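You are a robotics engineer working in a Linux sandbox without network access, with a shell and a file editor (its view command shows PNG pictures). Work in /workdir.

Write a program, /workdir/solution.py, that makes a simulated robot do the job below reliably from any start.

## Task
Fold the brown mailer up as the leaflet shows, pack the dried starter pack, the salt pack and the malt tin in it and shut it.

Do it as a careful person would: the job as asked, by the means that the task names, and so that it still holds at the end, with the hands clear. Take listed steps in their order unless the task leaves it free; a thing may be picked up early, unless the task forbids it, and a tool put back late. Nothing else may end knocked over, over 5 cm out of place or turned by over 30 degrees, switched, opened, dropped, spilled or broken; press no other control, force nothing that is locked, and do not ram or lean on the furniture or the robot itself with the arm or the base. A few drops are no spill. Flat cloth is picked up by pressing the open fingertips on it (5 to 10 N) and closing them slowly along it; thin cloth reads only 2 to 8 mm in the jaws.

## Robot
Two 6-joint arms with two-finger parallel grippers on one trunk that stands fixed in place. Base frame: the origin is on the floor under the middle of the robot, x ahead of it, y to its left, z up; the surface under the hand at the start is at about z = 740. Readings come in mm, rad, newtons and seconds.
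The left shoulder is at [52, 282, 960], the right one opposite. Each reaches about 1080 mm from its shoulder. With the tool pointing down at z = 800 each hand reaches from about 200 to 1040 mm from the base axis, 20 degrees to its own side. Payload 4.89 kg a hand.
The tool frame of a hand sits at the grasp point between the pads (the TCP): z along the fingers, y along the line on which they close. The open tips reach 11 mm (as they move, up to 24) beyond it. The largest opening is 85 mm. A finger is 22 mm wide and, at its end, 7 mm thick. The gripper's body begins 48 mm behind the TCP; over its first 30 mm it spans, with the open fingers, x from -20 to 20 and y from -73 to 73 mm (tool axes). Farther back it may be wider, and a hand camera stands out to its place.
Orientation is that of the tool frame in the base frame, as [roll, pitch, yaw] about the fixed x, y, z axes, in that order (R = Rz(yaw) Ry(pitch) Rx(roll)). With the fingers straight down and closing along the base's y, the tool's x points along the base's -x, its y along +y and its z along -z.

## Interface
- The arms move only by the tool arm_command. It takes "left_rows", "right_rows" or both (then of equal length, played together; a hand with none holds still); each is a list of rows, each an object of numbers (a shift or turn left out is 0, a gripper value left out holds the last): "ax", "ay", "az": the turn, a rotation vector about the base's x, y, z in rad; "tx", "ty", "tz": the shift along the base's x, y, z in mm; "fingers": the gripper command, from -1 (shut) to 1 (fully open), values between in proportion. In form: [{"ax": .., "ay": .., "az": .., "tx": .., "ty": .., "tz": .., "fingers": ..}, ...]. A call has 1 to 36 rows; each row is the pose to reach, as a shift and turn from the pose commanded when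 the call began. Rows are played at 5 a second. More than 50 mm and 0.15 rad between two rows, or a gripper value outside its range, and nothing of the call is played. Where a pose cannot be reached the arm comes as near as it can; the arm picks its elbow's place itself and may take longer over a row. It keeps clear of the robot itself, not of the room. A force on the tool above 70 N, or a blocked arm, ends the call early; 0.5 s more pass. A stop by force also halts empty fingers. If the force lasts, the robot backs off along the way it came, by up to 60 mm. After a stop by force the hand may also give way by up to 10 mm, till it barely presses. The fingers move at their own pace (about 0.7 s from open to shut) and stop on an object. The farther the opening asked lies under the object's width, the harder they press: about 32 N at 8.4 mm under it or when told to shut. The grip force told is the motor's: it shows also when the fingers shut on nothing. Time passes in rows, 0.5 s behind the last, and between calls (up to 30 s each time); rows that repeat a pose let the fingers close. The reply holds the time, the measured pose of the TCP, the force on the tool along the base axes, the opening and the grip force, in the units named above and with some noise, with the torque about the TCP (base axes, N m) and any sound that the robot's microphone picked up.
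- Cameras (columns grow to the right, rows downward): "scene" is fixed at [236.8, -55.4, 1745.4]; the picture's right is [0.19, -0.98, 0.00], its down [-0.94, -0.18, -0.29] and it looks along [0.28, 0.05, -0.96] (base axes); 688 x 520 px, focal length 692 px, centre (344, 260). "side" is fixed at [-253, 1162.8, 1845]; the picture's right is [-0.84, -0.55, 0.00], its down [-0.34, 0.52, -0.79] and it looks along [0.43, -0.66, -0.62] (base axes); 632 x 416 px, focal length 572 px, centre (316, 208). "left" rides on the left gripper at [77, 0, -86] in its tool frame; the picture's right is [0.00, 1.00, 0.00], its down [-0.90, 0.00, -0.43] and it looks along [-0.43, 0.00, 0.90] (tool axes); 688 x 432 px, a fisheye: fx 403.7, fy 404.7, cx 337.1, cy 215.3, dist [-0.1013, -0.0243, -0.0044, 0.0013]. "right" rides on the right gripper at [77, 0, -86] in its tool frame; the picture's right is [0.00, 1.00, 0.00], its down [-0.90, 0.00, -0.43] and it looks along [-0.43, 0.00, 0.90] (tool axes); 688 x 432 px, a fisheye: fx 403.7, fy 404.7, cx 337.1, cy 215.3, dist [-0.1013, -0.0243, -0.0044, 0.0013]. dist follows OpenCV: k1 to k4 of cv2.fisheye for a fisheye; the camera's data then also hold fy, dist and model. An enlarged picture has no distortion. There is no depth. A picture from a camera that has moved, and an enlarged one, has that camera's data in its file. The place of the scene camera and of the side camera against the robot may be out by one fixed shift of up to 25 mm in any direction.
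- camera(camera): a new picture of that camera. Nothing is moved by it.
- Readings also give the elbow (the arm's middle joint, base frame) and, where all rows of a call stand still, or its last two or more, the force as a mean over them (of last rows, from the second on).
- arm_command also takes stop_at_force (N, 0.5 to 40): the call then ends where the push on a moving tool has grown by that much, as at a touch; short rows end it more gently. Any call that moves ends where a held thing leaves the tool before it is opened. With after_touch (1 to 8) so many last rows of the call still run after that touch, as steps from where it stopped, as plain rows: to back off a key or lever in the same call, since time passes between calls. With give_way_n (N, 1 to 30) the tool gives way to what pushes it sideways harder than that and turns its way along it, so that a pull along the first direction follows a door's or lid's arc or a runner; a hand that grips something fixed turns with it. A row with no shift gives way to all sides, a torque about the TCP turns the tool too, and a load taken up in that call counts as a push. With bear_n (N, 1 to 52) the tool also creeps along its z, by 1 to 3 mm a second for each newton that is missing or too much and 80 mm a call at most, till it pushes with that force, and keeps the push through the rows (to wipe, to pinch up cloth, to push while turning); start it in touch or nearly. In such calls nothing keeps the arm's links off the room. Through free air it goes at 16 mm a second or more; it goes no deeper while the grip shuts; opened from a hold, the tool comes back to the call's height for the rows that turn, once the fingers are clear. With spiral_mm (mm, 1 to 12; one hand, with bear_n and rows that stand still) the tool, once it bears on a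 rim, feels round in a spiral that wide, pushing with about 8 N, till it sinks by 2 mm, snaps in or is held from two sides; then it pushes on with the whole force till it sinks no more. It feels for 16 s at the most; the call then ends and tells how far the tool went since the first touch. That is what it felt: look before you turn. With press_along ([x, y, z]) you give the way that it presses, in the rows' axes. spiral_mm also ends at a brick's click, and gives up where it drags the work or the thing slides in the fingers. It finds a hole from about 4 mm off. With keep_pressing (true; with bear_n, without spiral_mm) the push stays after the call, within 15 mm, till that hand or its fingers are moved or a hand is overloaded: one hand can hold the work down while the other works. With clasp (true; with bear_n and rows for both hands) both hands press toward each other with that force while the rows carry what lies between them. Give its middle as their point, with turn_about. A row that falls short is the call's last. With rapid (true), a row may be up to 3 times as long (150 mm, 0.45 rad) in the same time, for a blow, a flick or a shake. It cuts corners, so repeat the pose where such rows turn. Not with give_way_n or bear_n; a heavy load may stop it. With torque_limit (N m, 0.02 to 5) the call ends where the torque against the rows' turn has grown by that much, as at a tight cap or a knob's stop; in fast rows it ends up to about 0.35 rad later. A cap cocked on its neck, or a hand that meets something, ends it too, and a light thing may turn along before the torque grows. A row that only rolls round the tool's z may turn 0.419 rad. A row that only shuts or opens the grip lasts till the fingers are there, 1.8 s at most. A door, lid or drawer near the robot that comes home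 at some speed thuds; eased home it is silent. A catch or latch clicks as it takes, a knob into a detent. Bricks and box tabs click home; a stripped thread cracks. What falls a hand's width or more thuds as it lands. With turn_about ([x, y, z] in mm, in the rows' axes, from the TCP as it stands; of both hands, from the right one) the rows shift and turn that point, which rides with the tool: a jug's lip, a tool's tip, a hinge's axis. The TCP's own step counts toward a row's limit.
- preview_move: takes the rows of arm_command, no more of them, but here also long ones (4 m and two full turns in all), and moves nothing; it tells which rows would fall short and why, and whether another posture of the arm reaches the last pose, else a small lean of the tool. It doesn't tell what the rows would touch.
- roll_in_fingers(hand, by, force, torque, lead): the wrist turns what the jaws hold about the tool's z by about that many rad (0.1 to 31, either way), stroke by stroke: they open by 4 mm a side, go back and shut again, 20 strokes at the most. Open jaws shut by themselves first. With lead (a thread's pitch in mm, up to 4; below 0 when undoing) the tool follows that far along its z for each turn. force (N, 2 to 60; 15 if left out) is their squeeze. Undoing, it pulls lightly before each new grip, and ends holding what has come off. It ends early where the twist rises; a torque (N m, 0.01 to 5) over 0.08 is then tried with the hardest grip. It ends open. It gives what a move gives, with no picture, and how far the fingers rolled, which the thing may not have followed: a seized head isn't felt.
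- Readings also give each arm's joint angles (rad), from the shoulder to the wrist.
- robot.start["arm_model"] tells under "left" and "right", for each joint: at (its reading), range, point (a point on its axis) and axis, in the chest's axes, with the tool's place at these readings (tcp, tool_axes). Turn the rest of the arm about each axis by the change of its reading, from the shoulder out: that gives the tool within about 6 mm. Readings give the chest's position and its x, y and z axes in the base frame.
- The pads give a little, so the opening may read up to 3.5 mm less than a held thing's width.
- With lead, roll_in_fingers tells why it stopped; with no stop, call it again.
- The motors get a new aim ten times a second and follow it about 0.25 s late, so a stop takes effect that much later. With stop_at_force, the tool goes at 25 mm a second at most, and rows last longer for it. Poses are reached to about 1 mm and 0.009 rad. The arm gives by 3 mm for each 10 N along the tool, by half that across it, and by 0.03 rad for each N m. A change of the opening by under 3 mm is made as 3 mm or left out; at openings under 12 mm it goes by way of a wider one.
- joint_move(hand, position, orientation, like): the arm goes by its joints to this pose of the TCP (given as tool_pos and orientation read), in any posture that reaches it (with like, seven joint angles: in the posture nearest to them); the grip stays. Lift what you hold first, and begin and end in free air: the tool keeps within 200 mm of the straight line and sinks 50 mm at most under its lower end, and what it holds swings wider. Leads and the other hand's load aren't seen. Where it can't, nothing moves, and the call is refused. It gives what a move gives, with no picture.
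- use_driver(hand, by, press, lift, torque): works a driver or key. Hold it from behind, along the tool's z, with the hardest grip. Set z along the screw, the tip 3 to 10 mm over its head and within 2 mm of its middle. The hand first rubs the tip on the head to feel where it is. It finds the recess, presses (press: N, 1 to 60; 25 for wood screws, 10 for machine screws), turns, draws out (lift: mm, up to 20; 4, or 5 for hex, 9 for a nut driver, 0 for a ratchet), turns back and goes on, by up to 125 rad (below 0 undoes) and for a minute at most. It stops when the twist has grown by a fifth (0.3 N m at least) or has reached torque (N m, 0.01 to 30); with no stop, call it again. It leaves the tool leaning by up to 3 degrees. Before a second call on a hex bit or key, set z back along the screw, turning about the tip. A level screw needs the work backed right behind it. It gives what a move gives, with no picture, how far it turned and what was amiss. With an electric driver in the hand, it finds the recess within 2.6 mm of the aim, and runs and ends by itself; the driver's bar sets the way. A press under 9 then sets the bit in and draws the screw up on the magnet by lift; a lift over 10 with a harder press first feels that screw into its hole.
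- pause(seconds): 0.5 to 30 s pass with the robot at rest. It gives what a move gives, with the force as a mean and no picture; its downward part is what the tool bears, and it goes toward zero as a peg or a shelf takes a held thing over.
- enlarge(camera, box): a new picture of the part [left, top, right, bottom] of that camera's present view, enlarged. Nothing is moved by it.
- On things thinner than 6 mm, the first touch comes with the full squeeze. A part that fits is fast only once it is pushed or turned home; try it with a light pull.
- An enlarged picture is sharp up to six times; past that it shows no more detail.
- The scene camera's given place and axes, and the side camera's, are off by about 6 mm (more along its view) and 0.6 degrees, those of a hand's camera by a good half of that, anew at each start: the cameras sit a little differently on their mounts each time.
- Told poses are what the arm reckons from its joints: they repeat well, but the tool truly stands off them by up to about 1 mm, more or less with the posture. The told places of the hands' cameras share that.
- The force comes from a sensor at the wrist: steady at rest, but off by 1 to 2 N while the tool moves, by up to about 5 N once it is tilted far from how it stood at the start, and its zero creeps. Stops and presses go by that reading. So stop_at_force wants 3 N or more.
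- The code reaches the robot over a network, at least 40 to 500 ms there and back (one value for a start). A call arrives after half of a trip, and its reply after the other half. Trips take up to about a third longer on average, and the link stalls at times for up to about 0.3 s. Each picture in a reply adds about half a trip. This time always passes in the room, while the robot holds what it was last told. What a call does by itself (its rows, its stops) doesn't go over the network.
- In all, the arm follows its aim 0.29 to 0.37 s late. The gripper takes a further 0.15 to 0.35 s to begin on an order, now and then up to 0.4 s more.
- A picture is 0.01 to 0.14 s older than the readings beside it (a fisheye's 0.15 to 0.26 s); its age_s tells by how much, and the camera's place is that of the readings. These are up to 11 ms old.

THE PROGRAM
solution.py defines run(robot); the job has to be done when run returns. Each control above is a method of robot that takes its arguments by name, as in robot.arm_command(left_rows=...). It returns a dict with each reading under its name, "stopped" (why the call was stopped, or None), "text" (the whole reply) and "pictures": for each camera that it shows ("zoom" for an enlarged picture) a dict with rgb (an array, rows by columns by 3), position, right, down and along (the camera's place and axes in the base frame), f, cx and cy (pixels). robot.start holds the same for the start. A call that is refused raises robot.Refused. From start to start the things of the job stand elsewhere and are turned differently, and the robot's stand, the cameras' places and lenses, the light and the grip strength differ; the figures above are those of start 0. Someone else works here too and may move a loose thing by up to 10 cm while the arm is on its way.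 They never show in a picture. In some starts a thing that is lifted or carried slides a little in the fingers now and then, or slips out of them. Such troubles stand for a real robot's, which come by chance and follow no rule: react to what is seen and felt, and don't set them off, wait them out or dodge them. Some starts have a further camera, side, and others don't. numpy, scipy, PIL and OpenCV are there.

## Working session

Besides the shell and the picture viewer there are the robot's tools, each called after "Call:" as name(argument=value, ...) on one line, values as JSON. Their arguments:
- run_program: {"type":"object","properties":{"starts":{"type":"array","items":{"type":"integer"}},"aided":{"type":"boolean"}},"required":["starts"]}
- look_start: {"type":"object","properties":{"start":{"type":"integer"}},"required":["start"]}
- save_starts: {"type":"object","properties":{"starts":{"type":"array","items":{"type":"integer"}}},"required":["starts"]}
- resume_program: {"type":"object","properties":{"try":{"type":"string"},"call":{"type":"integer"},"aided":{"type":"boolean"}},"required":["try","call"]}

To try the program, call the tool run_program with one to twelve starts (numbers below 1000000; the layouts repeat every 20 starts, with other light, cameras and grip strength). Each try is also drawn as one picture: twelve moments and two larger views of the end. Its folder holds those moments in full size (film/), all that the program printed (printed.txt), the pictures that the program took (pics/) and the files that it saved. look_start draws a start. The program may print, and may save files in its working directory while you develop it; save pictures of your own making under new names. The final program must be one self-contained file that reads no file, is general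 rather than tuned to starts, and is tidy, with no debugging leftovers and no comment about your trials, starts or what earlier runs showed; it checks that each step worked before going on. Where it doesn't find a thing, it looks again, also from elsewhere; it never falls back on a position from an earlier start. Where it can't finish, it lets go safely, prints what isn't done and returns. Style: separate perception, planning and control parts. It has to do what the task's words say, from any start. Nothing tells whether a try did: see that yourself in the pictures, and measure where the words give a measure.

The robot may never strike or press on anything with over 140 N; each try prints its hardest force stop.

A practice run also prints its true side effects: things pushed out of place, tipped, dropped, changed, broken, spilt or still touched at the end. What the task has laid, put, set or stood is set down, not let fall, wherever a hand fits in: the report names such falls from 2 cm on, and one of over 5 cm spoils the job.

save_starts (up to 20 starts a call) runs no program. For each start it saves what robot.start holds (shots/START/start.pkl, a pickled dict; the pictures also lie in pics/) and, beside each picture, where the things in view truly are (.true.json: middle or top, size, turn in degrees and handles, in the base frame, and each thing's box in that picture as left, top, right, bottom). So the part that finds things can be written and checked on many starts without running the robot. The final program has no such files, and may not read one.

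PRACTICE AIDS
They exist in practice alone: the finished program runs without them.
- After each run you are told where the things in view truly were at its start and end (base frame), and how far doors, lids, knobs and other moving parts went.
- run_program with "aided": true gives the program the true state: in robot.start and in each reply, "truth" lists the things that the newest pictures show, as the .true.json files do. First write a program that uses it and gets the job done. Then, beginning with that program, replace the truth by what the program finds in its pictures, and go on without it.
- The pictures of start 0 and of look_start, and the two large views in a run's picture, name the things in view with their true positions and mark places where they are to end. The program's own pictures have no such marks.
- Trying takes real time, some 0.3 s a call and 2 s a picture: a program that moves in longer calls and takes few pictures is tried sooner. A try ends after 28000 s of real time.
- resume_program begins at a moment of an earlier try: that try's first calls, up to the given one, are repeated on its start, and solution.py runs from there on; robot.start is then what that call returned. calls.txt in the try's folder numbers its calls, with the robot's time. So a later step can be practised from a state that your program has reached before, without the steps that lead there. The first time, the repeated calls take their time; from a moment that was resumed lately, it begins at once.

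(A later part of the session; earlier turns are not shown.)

```bash
cd /workdir; ls; ls src exp rep runs; cat mk r build.py; wc -l src/*
```

```text
build.py
exp
g1.py
geo.py
last.sh
mk
pics
r
rect.py
rep
runs
sheet.py
shots
solution.py
src
start0
view
exp:
e1.py
e2.py
e3.py
e4.py
e5.py
e6.py
lib.py

rep:
arm.py
clear.py
dev.py
dry.py
sim.py

runs:
002_start1
003_start15
004_start15
005_start15
007_start115
007_start15
007_start35
007_start55
007_start75
007_start95
008_start15
008_start35
008_start55
009_start15
009_start35
010_start15
011_start15
011_start35
011_start55
011_start75
012_start15
012_start35
012_start55
012_start75
013_start15
013_start35
014_start15
014_start35
015_start15
015_start35
016_start15
016_start35
017_start15
018_start15
019_start15
020_start15
021_start15

src:
a_geometry.py
d_control.py
e_fold.py
x_aid.py
#!/bin/bash
cd /workdir; python3 build.py src/a_geometry.py src/d_control.py src/e_fold.py src/x_aid.py "$@"
#!/bin/bash
PYTHONPATH=$PYTHONPATH:/workdir/rep:/workdir python3 "$@"
import sys,glob
def text(parts): return ''.join(open(p).read() for p in parts)
if __name__=='__main__':
    open('/workdir/solution.py','w').write(text(sys.argv[1:]))
  110 src/a_geometry.py
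  100 src/d_control.py
  275 src/e_fold.py
   64 src/x_aid.py
  549 total
```

```bash
cd /workdir; cat src/a_geometry.py src/d_control.py
```

```text
import re

import numpy as np
import cv2
from scipy.optimize import least_squares
from scipy.spatial.transform import Rotation

# ======================================================================================
# Geometry: small helpers, the gripper and the mailer (mm and degrees throughout)
# ======================================================================================

U, V, UP = np.eye(3)
SIDE = {"left": -1, "right": 1}
OTHER = {"left": "right", "right": "left"}


class Trouble(Exception):
    """A step could not be done."""


def vec(*values):
    return np.array(values, float)


def unit(v):
    return np.asarray(v, float) / np.linalg.norm(v)


def sin(degrees):
    return np.sin(np.radians(degrees))


def cos(degrees):
    return np.cos(np.radians(degrees))


def wrap(degrees, period=360.0):
    return (degrees + period / 2) % period - period / 2


def turn(axis, degrees):
    return Rotation.from_rotvec(unit(axis) * np.radians(degrees)).as_matrix()


def blend(first, last, part):
    """The orientation that lies so far on the way from one to the other."""
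    return Rotation.from_rotvec(Rotation.from_matrix(last @ first.T).as_rotvec() * part).as_matrix() @ first


def sweep(first, last, step):
    return np.linspace(first, last, int(np.ceil(abs(last - first) / step)) + 1)


class Frame:
    """A place and an orientation."""

    def __init__(self, origin, axes):
        self.origin, self.axes = np.asarray(origin, float), np.asarray(axes, float)

    @classmethod
    def level(cls, x, y, z, yaw):
        return cls((x, y, z), turn(UP, yaw))

    @property
    def yaw(self):
        return np.degrees(np.arctan2(self.axes[1, 0], self.axes[0, 0]))

    def __mul__(self, other):
        return Frame(self.world(other.origin), self.axes @ other.axes)

    def inverse(self):
        return Frame(-self.origin @ self.axes, self.axes.T)

    def world(self, points):
        return np.asarray(points) @ self.axes.T + self.origin

    def local(self, points):
        return (np.asarray(points) - self.origin) @ self.axes

    def moved(self, shift):
        return Frame(self.origin + shift, self.axes)

    def drawn_back(self, distance):
        return self.moved(-distance * self.axes[:, 2])


PAD_HALF_WIDTH, PAD_THICKNESS = 11.0, 6.7


def tip_length(opening):
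    """How far the fingertips reach beyond the TCP at this opening."""
    return np.sqrt(57.5 ** 2 - (opening / 2 - 5.5) ** 2) - 33.0


def stance(camera, lean_u=0.0, lean_v=0.0):
    """Tool axes with the fingers down, the wrist leaning so, and the camera toward `camera`."""
    z = -unit((np.tan(np.radians(lean_u)), np.tan(np.radians(lean_v)), 1.0))
    x = unit(camera - z * (camera @ z))
    return np.column_stack([x, np.cross(z, x), z])


def tip_at(point, axes, opening=0.0):
    """The tool pose with the middle between the fingertips at `point`."""
    return Frame(point - axes[:, 2] * tip_length(opening), axes)


def tip_against(point, push, axes, opening=0.0):
    """The tool pose whose fingertips, moving along `push`, just reach `point`."""
    reach = PAD_HALF_WIDTH * abs(axes[:, 0] @ push) + (opening / 2 + PAD_THICKNESS) * abs(axes[:, 1] @ push)
    return tip_at(point - reach * push, axes, opening)

# ======================================================================================
# Control: moving the two hands
# ======================================================================================

class Hands:
    """Turns paths of tool poses into the robot's rows and keeps the latest readings."""

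    def __init__(self, robot):
        self.robot, self.reply = robot, robot.start
        self.aim = {hand: self.pose(hand) for hand in SIDE}

    def pose(self, hand):
        axes = Rotation.from_euler("xyz", self.reply[hand + "_orientation"]).as_matrix()
        return Frame(self.reply[hand + "_tool_pos"], axes)

    def force(self, hand):
        return np.array(self.reply[hand + "_force"], float)

    def opening(self, hand):
        return float(self.reply[hand + "_gripper_width"])

    def wait(self, seconds):
        self.reply = self.robot.pause(seconds=seconds)

    def _steps(self, hand, path, step):
        """Cuts a path of poses, or (pose, opening) pairs, into steps that one row can make."""
        here, steps = self.aim[hand], []
        for stop in path:
            there, opening = stop if isinstance(stop, tuple) else (stop, None)
            shift = there.origin - here.origin
            spin = Rotation.from_matrix(there.axes @ here.axes.T).as_rotvec()
            count = max(1, int(np.ceil(max(np.linalg.norm(shift) / step, np.linalg.norm(spin) / 0.145) - 1e-6)))
            for part in np.arange(1, count + 1) / count:
                axes = Rotation.from_rotvec(spin * part).as_matrix() @ here.axes
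                steps.append((Frame(here.origin + shift * part, axes), opening))
            here = there
        return steps

    def _row(self, hand, pose, opening):
        start = self.aim[hand]
        spin = Rotation.from_matrix(pose.axes @ start.axes.T).as_rotvec()
        row = dict(zip(("tx", "ty", "tz", "ax", "ay", "az"), map(float, np.r_[pose.origin - start.origin, spin])))
        if opening is not None:
            row["fingers"] = float(np.clip(opening / 42.5 - 1, -1, 1))
        return row

    def play(self, paths, step=48.0, **options):
        """Moves the hands along their paths together; returns why it stopped early, or None."""
        steps = {hand: self._steps(hand, path, step) for hand, path in paths.items()}
        first, count = 0, max(map(len, steps.values()))
        while first < count:
            part = {hand: [each[min(i, len(each) - 1)] for i in range(first, min(first + 36, count))]
                    for hand, each in steps.items()}
            rows = {hand + "_rows": [self._row(hand, *each) for each in part[hand]] for hand in part}
            self.reply = self.robot.arm_command(**rows, **options)
            stopped = self.reply["stopped"]
            if not stopped:
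                self.aim.update({hand: part[hand][-1][0] for hand in part})
                first += 36
                continue
            self.aim = {hand: self.pose(hand) for hand in SIDE}
            if "left the tool" not in stopped:
                return stopped
            first += int(re.search(r"row (\d+)", stopped).group(1)) - 1
            rest = {hand: each[min(first, len(each) - 1):] for hand, each in steps.items()}
            return self.play(rest, step, **options)
        return None

    def move(self, hand, path, step=48.0):
        stopped = self.play({hand: path}, step)
        if stopped:
            raise Trouble(f"the {hand} hand was stopped: {stopped}")

    def travel(self, hand, path, step=48.0):
        """A move that ends in free air, where the reading of the pose can be taken as the aim."""
        self.move(hand, path, step)
        miss = np.linalg.norm(self.pose(hand).origin - self.aim[hand].origin)
        self.aim[hand] = self.pose(hand)
        if miss > 8:
            raise Trouble(f"the {hand} hand fell {miss:.0f} mm short")

    def press(self, hand, touch, force):
        """Goes down past the pose `touch`, where the hand meets something, until it bears `force`."""
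        along = touch.axes[:, 2]
        give = -0.18 * UP - 0.13 * along * along[2]  # mm for each N; the arm is softer along the tool
        free = self.force(hand)[2]
        pose = touch.moved(give * force)
        self.move(hand, [touch.moved(UP * 2), pose], step=12)
        for _ in range(3):
            missing = force - (self.force(hand)[2] - free)
            if abs(missing) < max(1.2, 0.2 * force):
                break
            pose = pose.moved(give * missing)
            self.move(hand, [pose])
        return pose

    def grip(self, hand, opening):
        self.move(hand, [(self.aim[hand], opening)] * 6)
        return self.opening(hand)
```

```bash
cd /workdir; cat src/e_fold.py
```

```text
CARD = 3.0
HALF_DEPTH, HALF_LENGTH, EAR_HINGE, WING_HINGE, WALL, LID = 51.6, 93.4, 90.0, 82.0, 61.0, 99.6
SIDE_REACH = 126.9


def panel_point(hinge, out, angle, radius):
    """A point on the outer face of a panel that has swung up by `angle`."""
    return (hinge + UP * CARD / 2 + radius * (out * cos(angle) + UP * sin(angle))
            + CARD / 2 * (out * sin(angle) - UP * cos(angle)))


def panel_path(hinge, out, axes, angles, radii):
    """Tool poses that keep the shut fingertips' near edge on a panel's outer face as it swings up."""
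    near_edge = PAD_HALF_WIDTH * unit(axes[:, 0] * (axes[:, 0] @ out))
    return [tip_at(panel_point(hinge, out, a, r) + near_edge, axes)
            for a, r in zip(angles, np.broadcast_to(radii, len(angles)))]


def finger_at(point, toward, axes, opening, behind=0.0):
    """The tool pose with the tip of the finger on the side `toward` at `point`, `behind` its pad's face."""
    across = unit(axes[:, 1] * (axes[:, 1] @ toward))
    return tip_at(point - across * (opening / 2 + behind), axes, opening)


class Job:
    def __init__(self, robot):
        self.hands = Hands(robot)
        self.box = None
        self.pinching = set()

    # --- moves in the mailer's frame ---
    def placed(self, path):
        return [(self.box * p[0], p[1]) if isinstance(p, tuple) else self.box * p for p in path]

    def move(self, hand, path, step=48.0):
        self.hands.move(hand, self.placed(path), step)

    def travel(self, hand, path, step=48.0):
        self.hands.travel(hand, self.placed(path), step)

    def here(self, hand):
        return self.box.inverse() * self.hands.aim[hand]

    def park(self, hand, before=()):
        s = SIDE[hand]
        self.travel(hand, [*before, tip_at(vec(s * 230, -30, 170), stance(unit(s * U - V), s * 25))])

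    # --- holding ---
    def hold_down(self, hand, point, axes, opening=0, force=28):
        touch = tip_against(point, -UP, axes, opening)
        self.travel(hand, [(touch.moved(UP * 70).drawn_back(30), opening), touch.moved(UP * 10)])
        self.hands.press(hand, self.box * touch, force)

    def hold_wall(self, hand, pinch, gap, force):
        self.travel(hand, [(pinch.drawn_back(100), gap), pinch])
        self.hands.grip(hand, 0)
        self.pinching.add(hand)
        self.hands.press(hand, self.hands.aim[hand], force)

    def hold_side(self, hand):
        s = SIDE[hand]
        self.hold_down(hand, vec(s * 178, 0, CARD), stance(s * U, s * 22), 70, 24)

    def hold_front(self, hand, gap=44, force=5):
        s = SIDE[hand]
        self.hold_wall(hand, self.wall_pinch(s * 45, s * U, s * 17, 88), gap, force)

    def hold_back(self, hand, slack=76.0):
        """Pinches the top of the lid and stands the back wall upright by it."""
        s = SIDE[hand]

        def pose(wall, lid):
            crease = vec(s * 45, HALF_DEPTH, CARD / 2) + WALL * vec(0, cos(wall), sin(wall))
            return Frame(crease, turn(U, wall + lid - 90)) * tip_at(vec(0, 0, 93), stance(s * U, s * 10), CARD)

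        self.travel(hand, [(pose(slack, 1).drawn_back(100).moved(vec(0, -110, 0)), 80), pose(slack, 1).drawn_back(100), pose(slack, 1)])
        self.hands.grip(hand, 0)
        self.pinching.add(hand)
        self.move(hand, [pose(a, np.interp(a, (slack, 91), (1, 3))) for a in sweep(slack, 91, 4)])
        self.hands.press(hand, self.hands.aim[hand], 5)

    def hold_end(self, hand):
        s = SIDE[hand]
        self.hold_wall(hand, tip_at(vec(s * 90, -16, 30), stance(-V, 0, -24), 10), 36, 10)

    def let_go(self, hand):
        eased = self.box.inverse() * self.hands.pose(hand)
        if hand in self.pinching:
            self.pinching.remove(hand)
            self.move(hand, [(eased, 32)] * 4)
        elif self.hands.opening(hand) > 20:
            self.move(hand, [(eased, 85)] * 3)
        self.park(hand, [eased.moved(UP * 8), eased.moved(UP * 85)])

    # --- step 2 ---
    def prise_front_wall(self, hand, u, axes, top=115, squeeze=19.0):
        """Presses the fingertips against the flat wall's edge, carries it up by friction, then pushes it on."""
        hinge = vec(u, -HALF_DEPTH, 0)
        pose = lambda a, r: tip_against(panel_point(hinge, -V, a, r), V, axes)
        beside = pose(0, WALL + 7)
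        self.travel(hand, [(beside.moved(UP * 110), 0), beside.moved(UP * 10)])
        free = self.hands.force(hand) @ self.box.axes[:, 1]
        down = self.box.inverse() * self.hands.press(hand, self.box * beside, 2.0)
        advance = 9.0
        while True:
            self.move(hand, [down.moved(V * advance)] * 2, step=4)
            missing = squeeze + self.hands.force(hand) @ self.box.axes[:, 1] - free
            print('    adv %.1f missing %.1f' % (advance, missing))
            if missing < 2:
                break
            advance += min(missing / 3.0, 4.0)
            if advance > 26:
                raise Trouble("the front wall's edge was not felt")
        interference = squeeze / 3.5
        hinge = hinge + V * (advance - 7 - interference)
        path = [pose(a, WALL - interference) for a in np.r_[sweep(3, 24, 3), sweep(29, 44, 5)]]
        self.move(hand, path + [pose(42, WALL), pose(36, WALL + 6), pose(12, WALL + 8)])
        self.mark('lifted')
        low = lambda a: pose(a, WALL).moved(-UP * np.interp(a, (4, 24, 90), (0, 18, 13)))
        self.move(hand, [low(a) for a in sweep(8, 88, 8)] + [pose(a, 48) for a in sweep(96, top, 8)])
        self.mark('top')
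        self.travel(hand, [pose(a, 48) for a in sweep(top, 90, 13)] + [low(a) for a in (76, 60, 44)] + [low(44).moved(vec(0, -15, 70))])

    def mark(self, tag):
        pass

    def wall_pinch(self, u, camera, lean, angle):
        """The tool pose that pinches the front wall when that stands at `angle`."""
        foot, spin = vec(0, -HALF_DEPTH, CARD / 2), turn(U, 90 - angle)
        return Frame(foot - spin @ foot, spin) * tip_at(vec(u, -HALF_DEPTH, 36), stance(camera, lean), CARD)

    def slide(self, hand, camera, goal):
        pinch = self.wall_pinch(SIDE[hand] * 28, camera, 0, 86)
        wide = pinch.moved(vec(0, -10, -2))
        self.travel(hand, [(wide.moved(UP * 90), 72), wide])
        self.hands.grip(hand, 0)
        self.pinching.add(hand)
        self.hands.move(hand, [self.box * wide.moved(UP * 2), goal * pinch], step=25)
        self.box = goal
        self.let_go(hand)

    def fold_front_wall(self, top=142, dwell=20):
        pose = lambda a: self.wall_pinch(45, U, 17, a)
        self.hold_front("right", 66)
        sunk = self.here("right").origin[2] - pose(88).origin[2]
        self.move("right", [pose(a).moved(UP * sunk) for a in sweep(88, top, 6)])
        self.hands.wait(dwell)
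        self.move("right", [pose(a).moved(UP * sunk) for a in sweep(top, 88, 8)])

    def heel(self, holder, pivot, angle, pitch=0.0):
        """Tips the mailer up on its far side with the hand that pinches the front wall; returns the way back."""
        level, s = self.here(holder), SIDE[holder]
        about = vec(s * pivot, -HALF_DEPTH, 0)
        spin = turn(V, s * angle) @ turn(U, pitch)
        self.move(holder, [Frame(about + spin @ (level.origin - about), spin @ level.axes)], step=15)
        return level

    def scoop(self, hand, point, axes, reach):
        """Slides the shut fingers, lying low, under a panel from the side."""
        under = tip_at(point, axes)
        outside = under.moved(-unit(axes[:, 2] * vec(1, 1, 0)) * reach)
        self.travel(hand, [(outside.moved(UP * 60), 0), outside, under], step=40)

    def back_wall(self, top=145, dwell=20):
        hinge, axes = vec(-54, HALF_DEPTH, 0), turn(UP, -12) @ stance(U, -60)
        pose = lambda a: tip_against(panel_point(hinge, V, a, 184), -V * sin(a) + UP * cos(a), axes)
        level = self.heel("right", 200, 15, 16)
        self.scoop("left", vec(-54, 238, 13), axes, 60)
        self.move("right", [level], step=15)
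        self.let_go("right")
        self.hold_down("right", vec(0, 2, CARD), stance(-V, 12, -16))
        self.move("left", [pose(a) for a in np.r_[sweep(12, 96, 7), sweep(84, 36, 12)]])
        self.let_go("right")
        self.hold_side("right")
        self.move("left", [pose(a) for a in sweep(44, top, 8)])
        self.hands.wait(dwell)
        back = [pose(a) for a in sweep(top, 60, 13)]
        self.park("left", back + [back[-1].moved(vec(-130, 0, 20))])

    # --- steps 3 and 6 ---
    def fold_in(self, hand, hinge, end, radius, lean, lean_back, top, dwell, slack=0.0):
        """Swings an ear or wing round its upright crease; `end` is 1 at the back and -1 at the front."""
        s, foot, spin = SIDE[hand], vec(0, end * HALF_DEPTH, CARD / 2), turn(U, -end * slack)
        wall = Frame(foot - spin @ foot, spin)

        def pose(a):
            along, push = vec(s * cos(a), -end * sin(a), 0), vec(-s * sin(a), -end * cos(a), 0)
            axes = turn(UP, s * end * np.interp(a, (0, 50, 120), (8, 0, -lean_back))) @ stance(-V, s * lean)
            return wall * tip_against(hinge + radius * along - push * CARD / 2, push, axes)

        start = pose(-28)
        self.travel(hand, [(start.drawn_back(90), 0), start])
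        self.move(hand, [pose(a) for a in sweep(-15, top, 14)])
        self.hands.wait(dwell)
        self.travel(hand, [pose(a) for a in sweep(top, 55, 22)] + [pose(55).drawn_back(80)])

    def ear(self, hand, end, top=160, dwell=3):
        hinge = vec(SIDE[hand] * EAR_HINGE, end * HALF_DEPTH, 22)
        self.fold_in(hand, hinge, end, 37, 58, 24 if end > 0 else 12, top, dwell, 8 if end > 0 else 4)

    def wing(self, hand, top=165, dwell=3):
        self.fold_in(hand, vec(SIDE[hand] * WING_HINGE, HALF_DEPTH + 2, 104), 1, 39, 62, 18, top, dwell)

    # --- steps 4 and 5 ---
    def raise_side(self, hand, top=98):
        s, holder = SIDE[hand], OTHER[hand]
        hinge, out, axes = vec(s * HALF_LENGTH, -26, 0), s * U, stance(-s * U, s * 60)
        level = self.heel(holder, 120, 12, 4)
        self.scoop(hand, hinge + out * 104 + UP * 13, axes, 60)
        self.move(holder, [level], step=15)
        pose = lambda a: tip_against(panel_point(hinge, out, a, 104), -out * sin(a) + UP * cos(a), axes)
        self.move(hand, [pose(a) for a in sweep(18, top, 10)] + [pose(top)] * 3)
        self.park(hand, [pose(a) for a in sweep(top, 50, 16)] + [pose(50).moved(out * 70)])

    def roll(self, hand, gap=52.0, radius=37.0):
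        s = SIDE[hand]
        axes = lambda lean: stance(-V, s * lean, -10)

        def pose(outer, top):
            """The inner fingertip on the inner wall; it keeps its place there, as sliding would curl the finger."""
            way = lambda a: vec(s * cos(a), 0, sin(a))
            touch = (vec(s * HALF_LENGTH, -4, CARD / 2) + WALL * way(outer) + 7 * way(outer + min(top, 90))
                     + radius * way(outer + top) + CARD / 2 * way(outer + top - 90))
            back = np.interp(outer + top, (130, 190), (PAD_THICKNESS, 0))
            return finger_at(touch, -s * U, axes(np.interp(outer + top, (90, 180, 244), (32, 22, 0))), gap, back)

        start = pose(34, 0)
        self.travel(hand, [(start.moved(vec(s * 55, 0, 40)), gap), start.moved(vec(s * 40, 0, 0))])
        path = [pose(a, 0) for a in sweep(44, 90, 8)] + [pose(90, a) for a in sweep(10, 154, 8)]
        self.move(hand, path, step=9)
        self.pinching.add(hand)
        self.mark('rolled')
        self.move(hand, [(tip_at(vec(s * 90, -4, 24), axes(0), 10), 0)] * 12)
        self.mark('squeezed')

    # --- steps 6 and 7 ---
    def tuck_flap(self, top=108, gap=9.0):
        crease = vec(-62, HALF_DEPTH + 2, CARD / 2 + WALL + LID)

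        def pose(a):
            axes = turn(U, a) @ np.column_stack([UP, -V, U])
            return tip_at(crease + turn(U, a) @ vec(0, 0, 33), axes, gap)

        self.travel("left", [(pose(0).drawn_back(110), 40), pose(0)])
        self.hands.grip("left", gap)
        self.move("left", [pose(a) for a in sweep(0, top, 8)] + [pose(top)] + [pose(a) for a in sweep(top, 48, 8)])
        self.hands.grip("left", 34)
        self.travel("left", [pose(48).drawn_back(110)])

    def shut_lid(self, bend=113, gap=44.0):
        hinge = vec(10, HALF_DEPTH, CARD / 2 + WALL)

        def pose(lid, flap):
            """The front finger's tip on the flap while the rear finger's lies on the lid."""
            lid_axes, flap_axes = turn(U, lid), turn(U, lid + flap)
            crease = hinge + lid_axes @ vec(0, 0, LID)
            on_flap = crease + flap_axes @ vec(0, CARD / 2, 32)
            inward, down = lid_axes @ V, lid_axes @ -UP
            depth = CARD / 2 - (on_flap - crease) @ inward
            on_lid = on_flap + inward * depth + down * np.sqrt(gap ** 2 - depth ** 2)
            across = unit(on_lid - on_flap)
            return tip_at((on_lid + on_flap) / 2, np.column_stack([U, -across, np.cross(U, -across)]), gap)

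        first = pose(22, bend)
        axes = stance(U)
        start = finger_at(hinge + vec(0, -27, 145), -V, axes, gap)
        self.travel("right", [(start.moved(vec(120, 0, 30)), gap), start.moved(UP * 30)])
        path = [start, start.moved(vec(0, -4, -30)), start.moved(vec(0, -18, -50)), pose(32, bend - 6)]
        path += [pose(a, bend) for a in sweep(38, 56, 6)] + [pose(a, bend - 0.25 * (a - 56)) for a in sweep(58, 66, 2)]
        self.move("right", path, step=16)
        axes = path[-1].axes
        rear = lambda v, z: finger_at(vec(hinge[0], v, z), V, axes, gap)
        self.move("right", [rear(-14, 88), rear(-18, 80), rear(-18, 66)], step=8)
        self.hands.press("right", self.box * rear(-18, 61), 6)
```

```bash
cd /workdir; cat src/x_aid.py exp/e4.py exp/e6.py
```

```text
import pickle
np.set_printoptions(precision=1, suppress=True, linewidth=200)
SIG=[[200.8, -23.0, 1722.5], [250.2, -35.0, 1740.8], [257.0, -59.6, 1753.7], [321.4, 8.9, 1766.3], [184.8, -73.1, 1723.4], [258.1, 132.9, 1752.9], [110.0, -84.0, 2073.3], [320.3, -72.7, 1764.0], [304.6, -65.2, 1762.5], [293.5, -227.6, 1725.4], [331.0, 107.1, 1768.6], [418.1, -55.3, 1774.5]]
def variant(robot): return int(np.argmin(np.linalg.norm(np.array(SIG)-robot.start['pictures']['scene']['position'],axis=1)))
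def short(n): return ''.join(w[0] for w in n.split()) if n!='lid' else n
PIV={'back wall':(0,51.6),'front wall':(0,-51.6),'left outer wall':(-93.4,0),'right outer wall':(93.4,0)}
class Aid:
    where=False
    def __init__(s,robot,job):
        s.r,s.j=robot,job; s.log=[]; s.npic=0; s.ang={}
    def truth(s,r=None): return {t['name'].replace('brown mailer ',''):t for t in (r or s.j.hands.reply).get('truth',[])}
    def shot(s,cam,tag='',box=None):
        r=s.r.enlarge(camera=cam,box=box) if box else s.r.camera(camera=cam)
        s.j.hands.reply={**s.j.hands.reply,'truth':r.get('truth',[])}; s.log.append(dict(tag=tag,cam=cam,ang=dict(s.ang),reply={k:v for k,v in s.j.hands.reply.items() if k not in('pictures','arm_model')},pic=list(r['pictures'].values())[0]))
        pickle.dump(s.log[-1],open('shot_%03d.pkl'%len(s.log),'wb')); s.log[-1]=None
        return r
    def zoom(s,cam,tag='',size=420,z=70):
        c=s.cams.get(cam) if hasattr(s,'cams') else None
        if c is None: s.cams=getattr(s,'cams',{}); c=s.cams[cam]=s.r.start['pictures'].get(cam) or s.r.camera(camera=cam)['pictures'][cam]
        d=s.j.box.world(vec(0,20,z))-c['position']; q=np.array([d@c['right'],d@c['down']])*c['f']/(d@c['along'])+[c['cx'],c['cy']]
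        w=.5*c['f']*size/np.linalg.norm(d); H,W=c['rgb'].shape[:2]
        return s.shot(cam,tag,[max(0,int(q[0]-w)),max(0,int(q[1]-w*H/W)),min(W,int(q[0]+w)),min(H,int(q[1]+w*H/W))])
    def fit(s):
        T=s.truth(); A=[];B=[]
        for k,p in PIV.items():
            if k in T: A.append(p); B.append(T[k]['pivot'][:2])
        if 'brown mailer' in T:
            m=T['brown mailer']; A.append((0,0)); B.append(m['centre'][:2])
            for e in(-1,1): A.append((e*60,0)); B.append(np.array(m['centre'][:2])+e*60*vec(cos(m['yaw']),sin(m['yaw'])))
        if len(A)<2: return None
        A=np.array(A,float);B=np.array(B,float); a,b=(A-A.mean(0))@[1,1j],(B-B.mean(0))@[1,1j]; z=np.sum(b*a.conj()); z/=abs(z); c=B.mean(0)@[1,1j]-z*(A.mean(0)@[1,1j])
        return Frame.level(c.real,c.imag,740,np.degrees(np.angle(z)))
    def locate(s): s.j.box=s.fit() or s.j.box
    def rep(s,tag):
        T=s.truth(); f=s.fit(); h=s.j.hands; now={short(k):round(v['now']) for k,v in T.items() if 'now' in v}
        ch={k:v for k,v in now.items() if abs(v-s.ang.get(k,0))>=2}; s.ang.update(ch); m=T.get('brown mailer',{})
        R=s.j.box.axes if s.j.box else np.eye(3)
        print(tag,'t%.0f'%h.reply['time'],'%.0f %.0f %.1f'%(*f.origin[:2],f.yaw) if f else '?','z%.0f tilt%.0f'%(m['centre'][2],m['tilt']) if m and (m['tilt']>.5 or m['centre'][2]>742) else '',' '.join('%s=%d'%x for x in ch.items()),
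              *['%s%s w%.1f'%(k[0].upper(),h.force(k)@R,h.opening(k))+('@%s'%s.j.box.local(h.pose(k).origin) if s.where and s.j.box else '') for k in SIDE if np.linalg.norm(h.force(k))>2 or k in s.j.pinching],flush=True)
    def step(s,tag,cam='side'):
        if cam: s.zoom(cam if cam in s.r.start['pictures'] else 'scene',tag)
        s.rep(tag); s.locate()
    def spy(s,*names):
        for name in names:
            def g(*a,f=getattr(s.j,name),name=name,**k):
                r=f(*a,**k); s.rep('  '+name); return r
            setattr(s.j,name,g)
    def listen(s):
        f=s.r.arm_command; h=s.j.hands
        class R:
            def __getattr__(_,n): return getattr(s.r,n)
            def arm_command(_,**k):
                r=f(**k); x=' | '.join(l for l in r['text'].split('\n') if l.strip() and not l.startswith(('time','left_','right_','chest','left joints allow','right joints allow')))
                if x: print('    > t%.1f'%r['time'],x[:260],flush=True)
                return r
            def pause(_,**k):
                r=s.r.pause(**k); h.reply=r; s.rep('  wait'); return r
        h.robot=R()

def run(robot):
    j=Job(robot); a=Aid(robot,j); a.listen(); j.mark=lambda t:a.rep('  '+t)
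    try: trial(robot,j,a,variant(robot) if 'scene' in robot.start['pictures'] else 0)
    except Trouble as e: print('TROUBLE',e); a.step('trouble')
def trial(robot,j,a,v):
    a.shot('scene'); a.locate(); a.rep('start')
    ft,fd,bt,bd,et,ed=[(142,20,145,20,160,3),(134,29,145,5,150,12)][v%2]
    a.spy('hold_front','heel','scoop','hold_side')
    j.park('right'); j.hold_down('left',vec(0,20,3),stance(V-1.3*U,-24,20),0,42)
    j.prise_front_wall('right',28,stance(-V,0,3)); a.step('prised'); assert a.ang['fw']>30; j.let_go('left')
    j.slide('right',U,Frame.level(405,280,740,-90)); a.step('slid')
    j.fold_front_wall(ft,fd); a.step('front')
    j.back_wall(bt,bd); a.step('back')
    j.ear('left',1,et,ed); a.rep('ear'); j.ear('left',-1,et,ed); j.park('left'); a.step('lears')
    j.hold_side('left'); j.let_go('right')
    j.ear('right',1,et,ed); a.rep('ear'); j.ear('right',-1,et,ed); j.park('right'); a.step('ears')
    j.hold_front('right'); j.let_go('left'); j.raise_side('left'); a.step('lside')
    j.let_go('right'); j.hold_front('left'); j.raise_side('right'); a.step('rside')
    j.roll('right'); a.step('rroll')
    j.let_go('left'); j.roll('left'); a.step('lroll')
    j.let_go('left'); j.let_go('right'); a.step('walls'); a.zoom('scene','walls',300)
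def seat(j,a,h):
    s=SIDE[h]; up=j.here(h); H=j.hands
    def show(t):
        T=a.truth(); print('   ',t,[T.get(h+' '+k,{}).get('now') for k in('outer wall','wall top','inner wall')],H.opening(h),H.reply[h+'_gripper_force'],H.force(h)@j.box.axes,'z%.1f'%j.box.local(H.pose(h).origin)[2])
    show('sq')
    if H.opening(h)>11.5: H.grip(h,26); show('loose'); H.grip(h,0); show('again')
    for g in (11.5,10.7,10.0):
        j.move(h,[(up,g)]*8); show(g)
        j.move(h,[up.moved(-UP*5)]*2,step=2); show('down')
        j.move(h,[(up.moved(-UP*5),15)]*3+[up]); show('15')
        if a.truth()[h+' wall top']['now']>80: break
    j.move(h,[(up,0)]*6); show('tight')
    for z in (5,9,13):
        j.move(h,[up.moved(-UP*z)]*2,step=3); show('push')
    j.move(h,[(up.moved(-UP*2),30)]*6); show('open')
    j.move(h,[(up,0)]*6)
def trial(robot,j,a,v):
    a.shot('left'); a.locate(); a.rep('start'); j.pinching={'left'}
    j.let_go('left'); j.hold_back('left'); a.step('held'); a.shot('right')
    j.roll('right'); a.shot('right'); seat(j,a,'right'); a.shot('right')
    j.let_go('left'); a.step('swap'); j.roll('left'); a.shot('left'); seat(j,a,'left'); a.shot('left')
```

```bash
cd /workdir; cat rep/dev.py rep/dry.py rep/clear.py; cat /tmp/t3.py; ls /tmp/*.py /tmp/st_*
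```

```text
import sys,pickle,time; sys.path.insert(0,'/workdir/rep'); sys.path.insert(0,'/workdir')
from sim import *
np.set_printoptions(precision=1,suppress=True,linewidth=200)
def program(*extra):
    G={}
    for p in ['a_geometry','d_control','e_fold',*extra]: exec(compile(open(f'/workdir/src/{p}.py').read(),p,'exec'),G)
    return G
def short(n): return ''.join(w[0] for w in n.split()) if n!='lid' else n
def rep(s,tag=''):
    r=s.reply(); t=r['truth'][0]
    print(tag,'t=%.0f'%r['time'],t['centre'],'%.1f %.1f'%(t['yaw'],t['tilt']),{short(k):round(v) for k,v in s.angles().items() if abs(v)>1.5},'F',s.force('left'),s.force('right'),'max %.0f'%s.S['maxf'],s.S['hits'] or ''); s.S['hits']={}; s.S['maxf']=0
def locate(G,j,s):
    t=s.reply()['truth'][0]; j.box=G['Frame'].level(t['centre'][0],t['centre'][1],740,t['yaw'])
def keep(n,j,s): pickle.dump((s.save(n),{h:(a.origin,a.axes) for h,a in j.hands.aim.items()},set(j.pinching)),open(f'/tmp/st_{n}.pkl','wb'))
def begin(G,n=None,**kw):
    s=Sim(**kw); 
    if n: x=pickle.load(open(f'/tmp/st_{n}.pkl','rb')); s.load(x[0])
    j=G['Job'](s); locate(G,j,s)
    if n: j.hands.aim={h:G['Frame'](*a) for h,a in x[1].items()}; j.pinching=x[2]
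    return s,j

def harness(name=None,spies=(),view=None,extra=(),cols=4,n=16,**kw):
    import atexit,__main__
    G=program(*extra); s,j=begin(G,name,**kw); s.view=view or [((-550,-450,380),(0,20,70),dict(fov=46,W=340,Hh=260))]
    def st(n): rep(s,n); locate(G,j,s); keep(n,j,s); s.snap(n)
    def spy(name):
        f=getattr(j,name)
        def g(*a,**k):
            r=f(*a,**k); rep(s,'  '+name); s.snap(name); return r
        setattr(j,name,g)
    for x in spies: spy(x)
    atexit.register(lambda:s.frames and s.sheet('/workdir/view/a.png',cols,n))
    vars(__main__).update({k:v for k,v in G.items() if not k.startswith('__')}); vars(__main__).update(s=s,j=j,st=st,G=G)
"""Runs solution.py on the stand-in: dry.py [state]"""
from dev import *
import runpy,os,atexit
os.makedirs('/tmp/dry',exist_ok=True); os.chdir('/tmp/dry')
s=Sim(mailer=(438,126,-105),items=((510,-119,171),(635,-127,94),(382,-257,127)),leaflet=(849,69,3))
if len(sys.argv)>1: s.load(pickle.load(open(f'/tmp/st_{sys.argv[1]}.pkl','rb'))[0])
atexit.register(lambda:print('HITS',s.S['hits'],'calls',s.S['ncall']))
runpy.run_path('/workdir/solution.py')['run'](s)
"""Kinematic clearance of hand poses against mailer states (mailer frame)."""
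from dev import *
G=program(); Frame=G['Frame']; stance=G['stance']; vec=G['vec']; U,V,UP=np.eye(3)
s=Sim(mailer=(0,0,0),items=((2000,0,0),(2100,0,0),(2200,0,0)),leaflet=(3000,0,0)); m,d=s.m,s.d
HG={h:[i for i,n in enumerate(s.gname) if n.startswith(h+' ') and len(n.split())==2] for h in H}
PG={p[0]:m.geom(p[0]).id for p in PAN}
def set_hand(h,pose,w=0):
    I=s.ids[h]; qt=np.zeros(4); mujoco.mju_mat2Quat(qt,pose.axes.ravel()); d.qpos[I['car']:I['car']+7]=np.r_[(pose.origin+[0,0,740])*K,qt]
    y=w/2; d.joint(h+'fp').qpos=d.joint(h+'fm').qpos=y*K
    al=np.arcsin((y-5.5)/57.5); zt=-77.5+57.5*np.cos(al)+44.5; de=np.radians(40.06)-al
    A=np.array([13.2,-77.5]);B=np.array([y+7.7,zt-44.5]);C=np.array([30.6,-83.5]);D=C+[31.5*np.cos(de)+6.1*np.sin(de),31.5*np.sin(de)-6.1*np.cos(de)];F=np.array([y+25.7,zt-51])
    for sg,fb,gs in zip((1,-1),I['fb'],I['g']):
        m.body_pos[fb,2]=zt*K
        for g,(P,Q2) in zip(gs,((A,B),(C,D),(D,F))):
            c=(P+Q2)/2; an=-np.arctan2(sg*(Q2-P)[0],(Q2-P)[1]); m.geom_pos[g]=[0,sg*c[0]*K,c[1]*K]; m.geom_quat[g]=[np.cos(an/2),np.sin(an/2),0,0]
def set_box(**a):
    d.joint('base').qpos[:]=[0,0,.7415,1,0,0,0]
    for n in s.cn: d.joint(n).qpos=np.radians(a.get(short(n),a.get(short(n)[1:] if len(short(n))==3 and n!='lid' else '',0)))
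from scipy.spatial import ConvexHull, cKDTree
def verts(g):
    ty=m.geom_type[g]; z=m.geom_size[g]
    if ty==7: i=m.geom_dataid[g]; return m.mesh_vert[m.mesh_vertadr[i]:m.mesh_vertadr[i]+m.mesh_vertnum[i]].astype(float)
    if ty==6: return np.array([[a,b,c] for a in(-1,1) for b in(-1,1) for c in(-1,1)])*z
    return np.array([[z[0]*np.cos(a),z[0]*np.sin(a),c*z[1]] for a in np.arange(12)*np.pi/6 for c in(-1,1)])
HULL={};CLOUD={}
def prep(g):
    if g in HULL: return
    h=ConvexHull(verts(g)); HULL[g]=np.unique(np.round(h.equations,6),axis=0); P=[]
    for t in h.simplices:
        a,b,c=h.points[t]; n=int(max(np.linalg.norm(a-b),np.linalg.norm(a-c),np.linalg.norm(b-c))/.005)+1
        P+=[a+(b-a)*i/n+(c-a)*k/n for i in range(n+1) for k in range(n+1-i)]
    P=np.array(P); CLOUD[g]=P[np.unique(np.round(P/.003),axis=0,return_index=True)[1]]
def cloud(A):
    for g in A: prep(g)
    return np.vstack([CLOUD[g]@d.geom_xmat[g].reshape(3,3).T+d.geom_xpos[g] for g in A]),np.concatenate([[g]*len(CLOUD[g]) for g in A])
def dist(A,B):
    mujoco.mj_kinematics(m,d); P,own=cloud(A); best=(99,'','')
    for b in B:
        prep(b); L=(P-d.geom_xpos[b]); near=np.einsum('ij,ij->i',L,L)<(m.geom_rbound[b]+.05)**2
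        if not near.any(): continue
        L=L[near]@d.geom_xmat[b].reshape(3,3); e=(L@HULL[b][:,:3].T+HULL[b][:,3]).max(1); i=e.argmin()
        best=min(best,(round(float(e[i])/K,1),s.gname[own[near][i]],s.gname[b]))
    return best
from dev import *
harness(None,mailer=(438,126,-105),items=((510,-119,171),(635,-127,94),(382,-257,127)),leaflet=(849,69,3))
j.park('right'); j.hold_down('left',vec(0,20,3),stance(V-1.3*U,-24,20),0,42)
j.prise_front_wall('right',28,stance(-V,0,3)); st('prised'); j.let_go('left')
j.slide('right',U,Frame.level(405,280,740,-90)); st('slid')
j.fold_front_wall(); st('front'); j.back_wall(); st('back')
j.ear('left',1); j.ear('left',-1); j.park('left'); st('lears')
j.hold_side('left'); j.let_go('right')
j.ear('right',1); j.ear('right',-1); j.park('right'); st('ears')
j.hold_front('right'); j.let_go('left'); j.raise_side('left'); st('lside')
j.let_go('right'); j.hold_front('left'); j.raise_side('right'); st('rside')
/tmp/k1.py
/tmp/k2.py
/tmp/k3.py
/tmp/lay.py
/tmp/st_back.pkl
/tmp/st_break.pkl
/tmp/st_ears.pkl
/tmp/st_flap.pkl
/tmp/st_front.pkl
/tmp/st_h.pkl
/tmp/st_held.pkl
/tmp/st_lears.pkl
/tmp/st_lroll.pkl
/tmp/st_lside.pkl
/tmp/st_lwing.pkl
/tmp/st_prise.pkl
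/tmp/st_prised.pkl
/tmp/st_rock.pkl
/tmp/st_rroll.pkl
/tmp/st_rside.pkl
/tmp/st_sides.pkl
/tmp/st_slid.pkl
/tmp/st_walls.pkl
/tmp/st_wings.pkl
/tmp/t0.py
/tmp/t1.py
/tmp/t2.py
/tmp/t3.py
/tmp/t4.py
```

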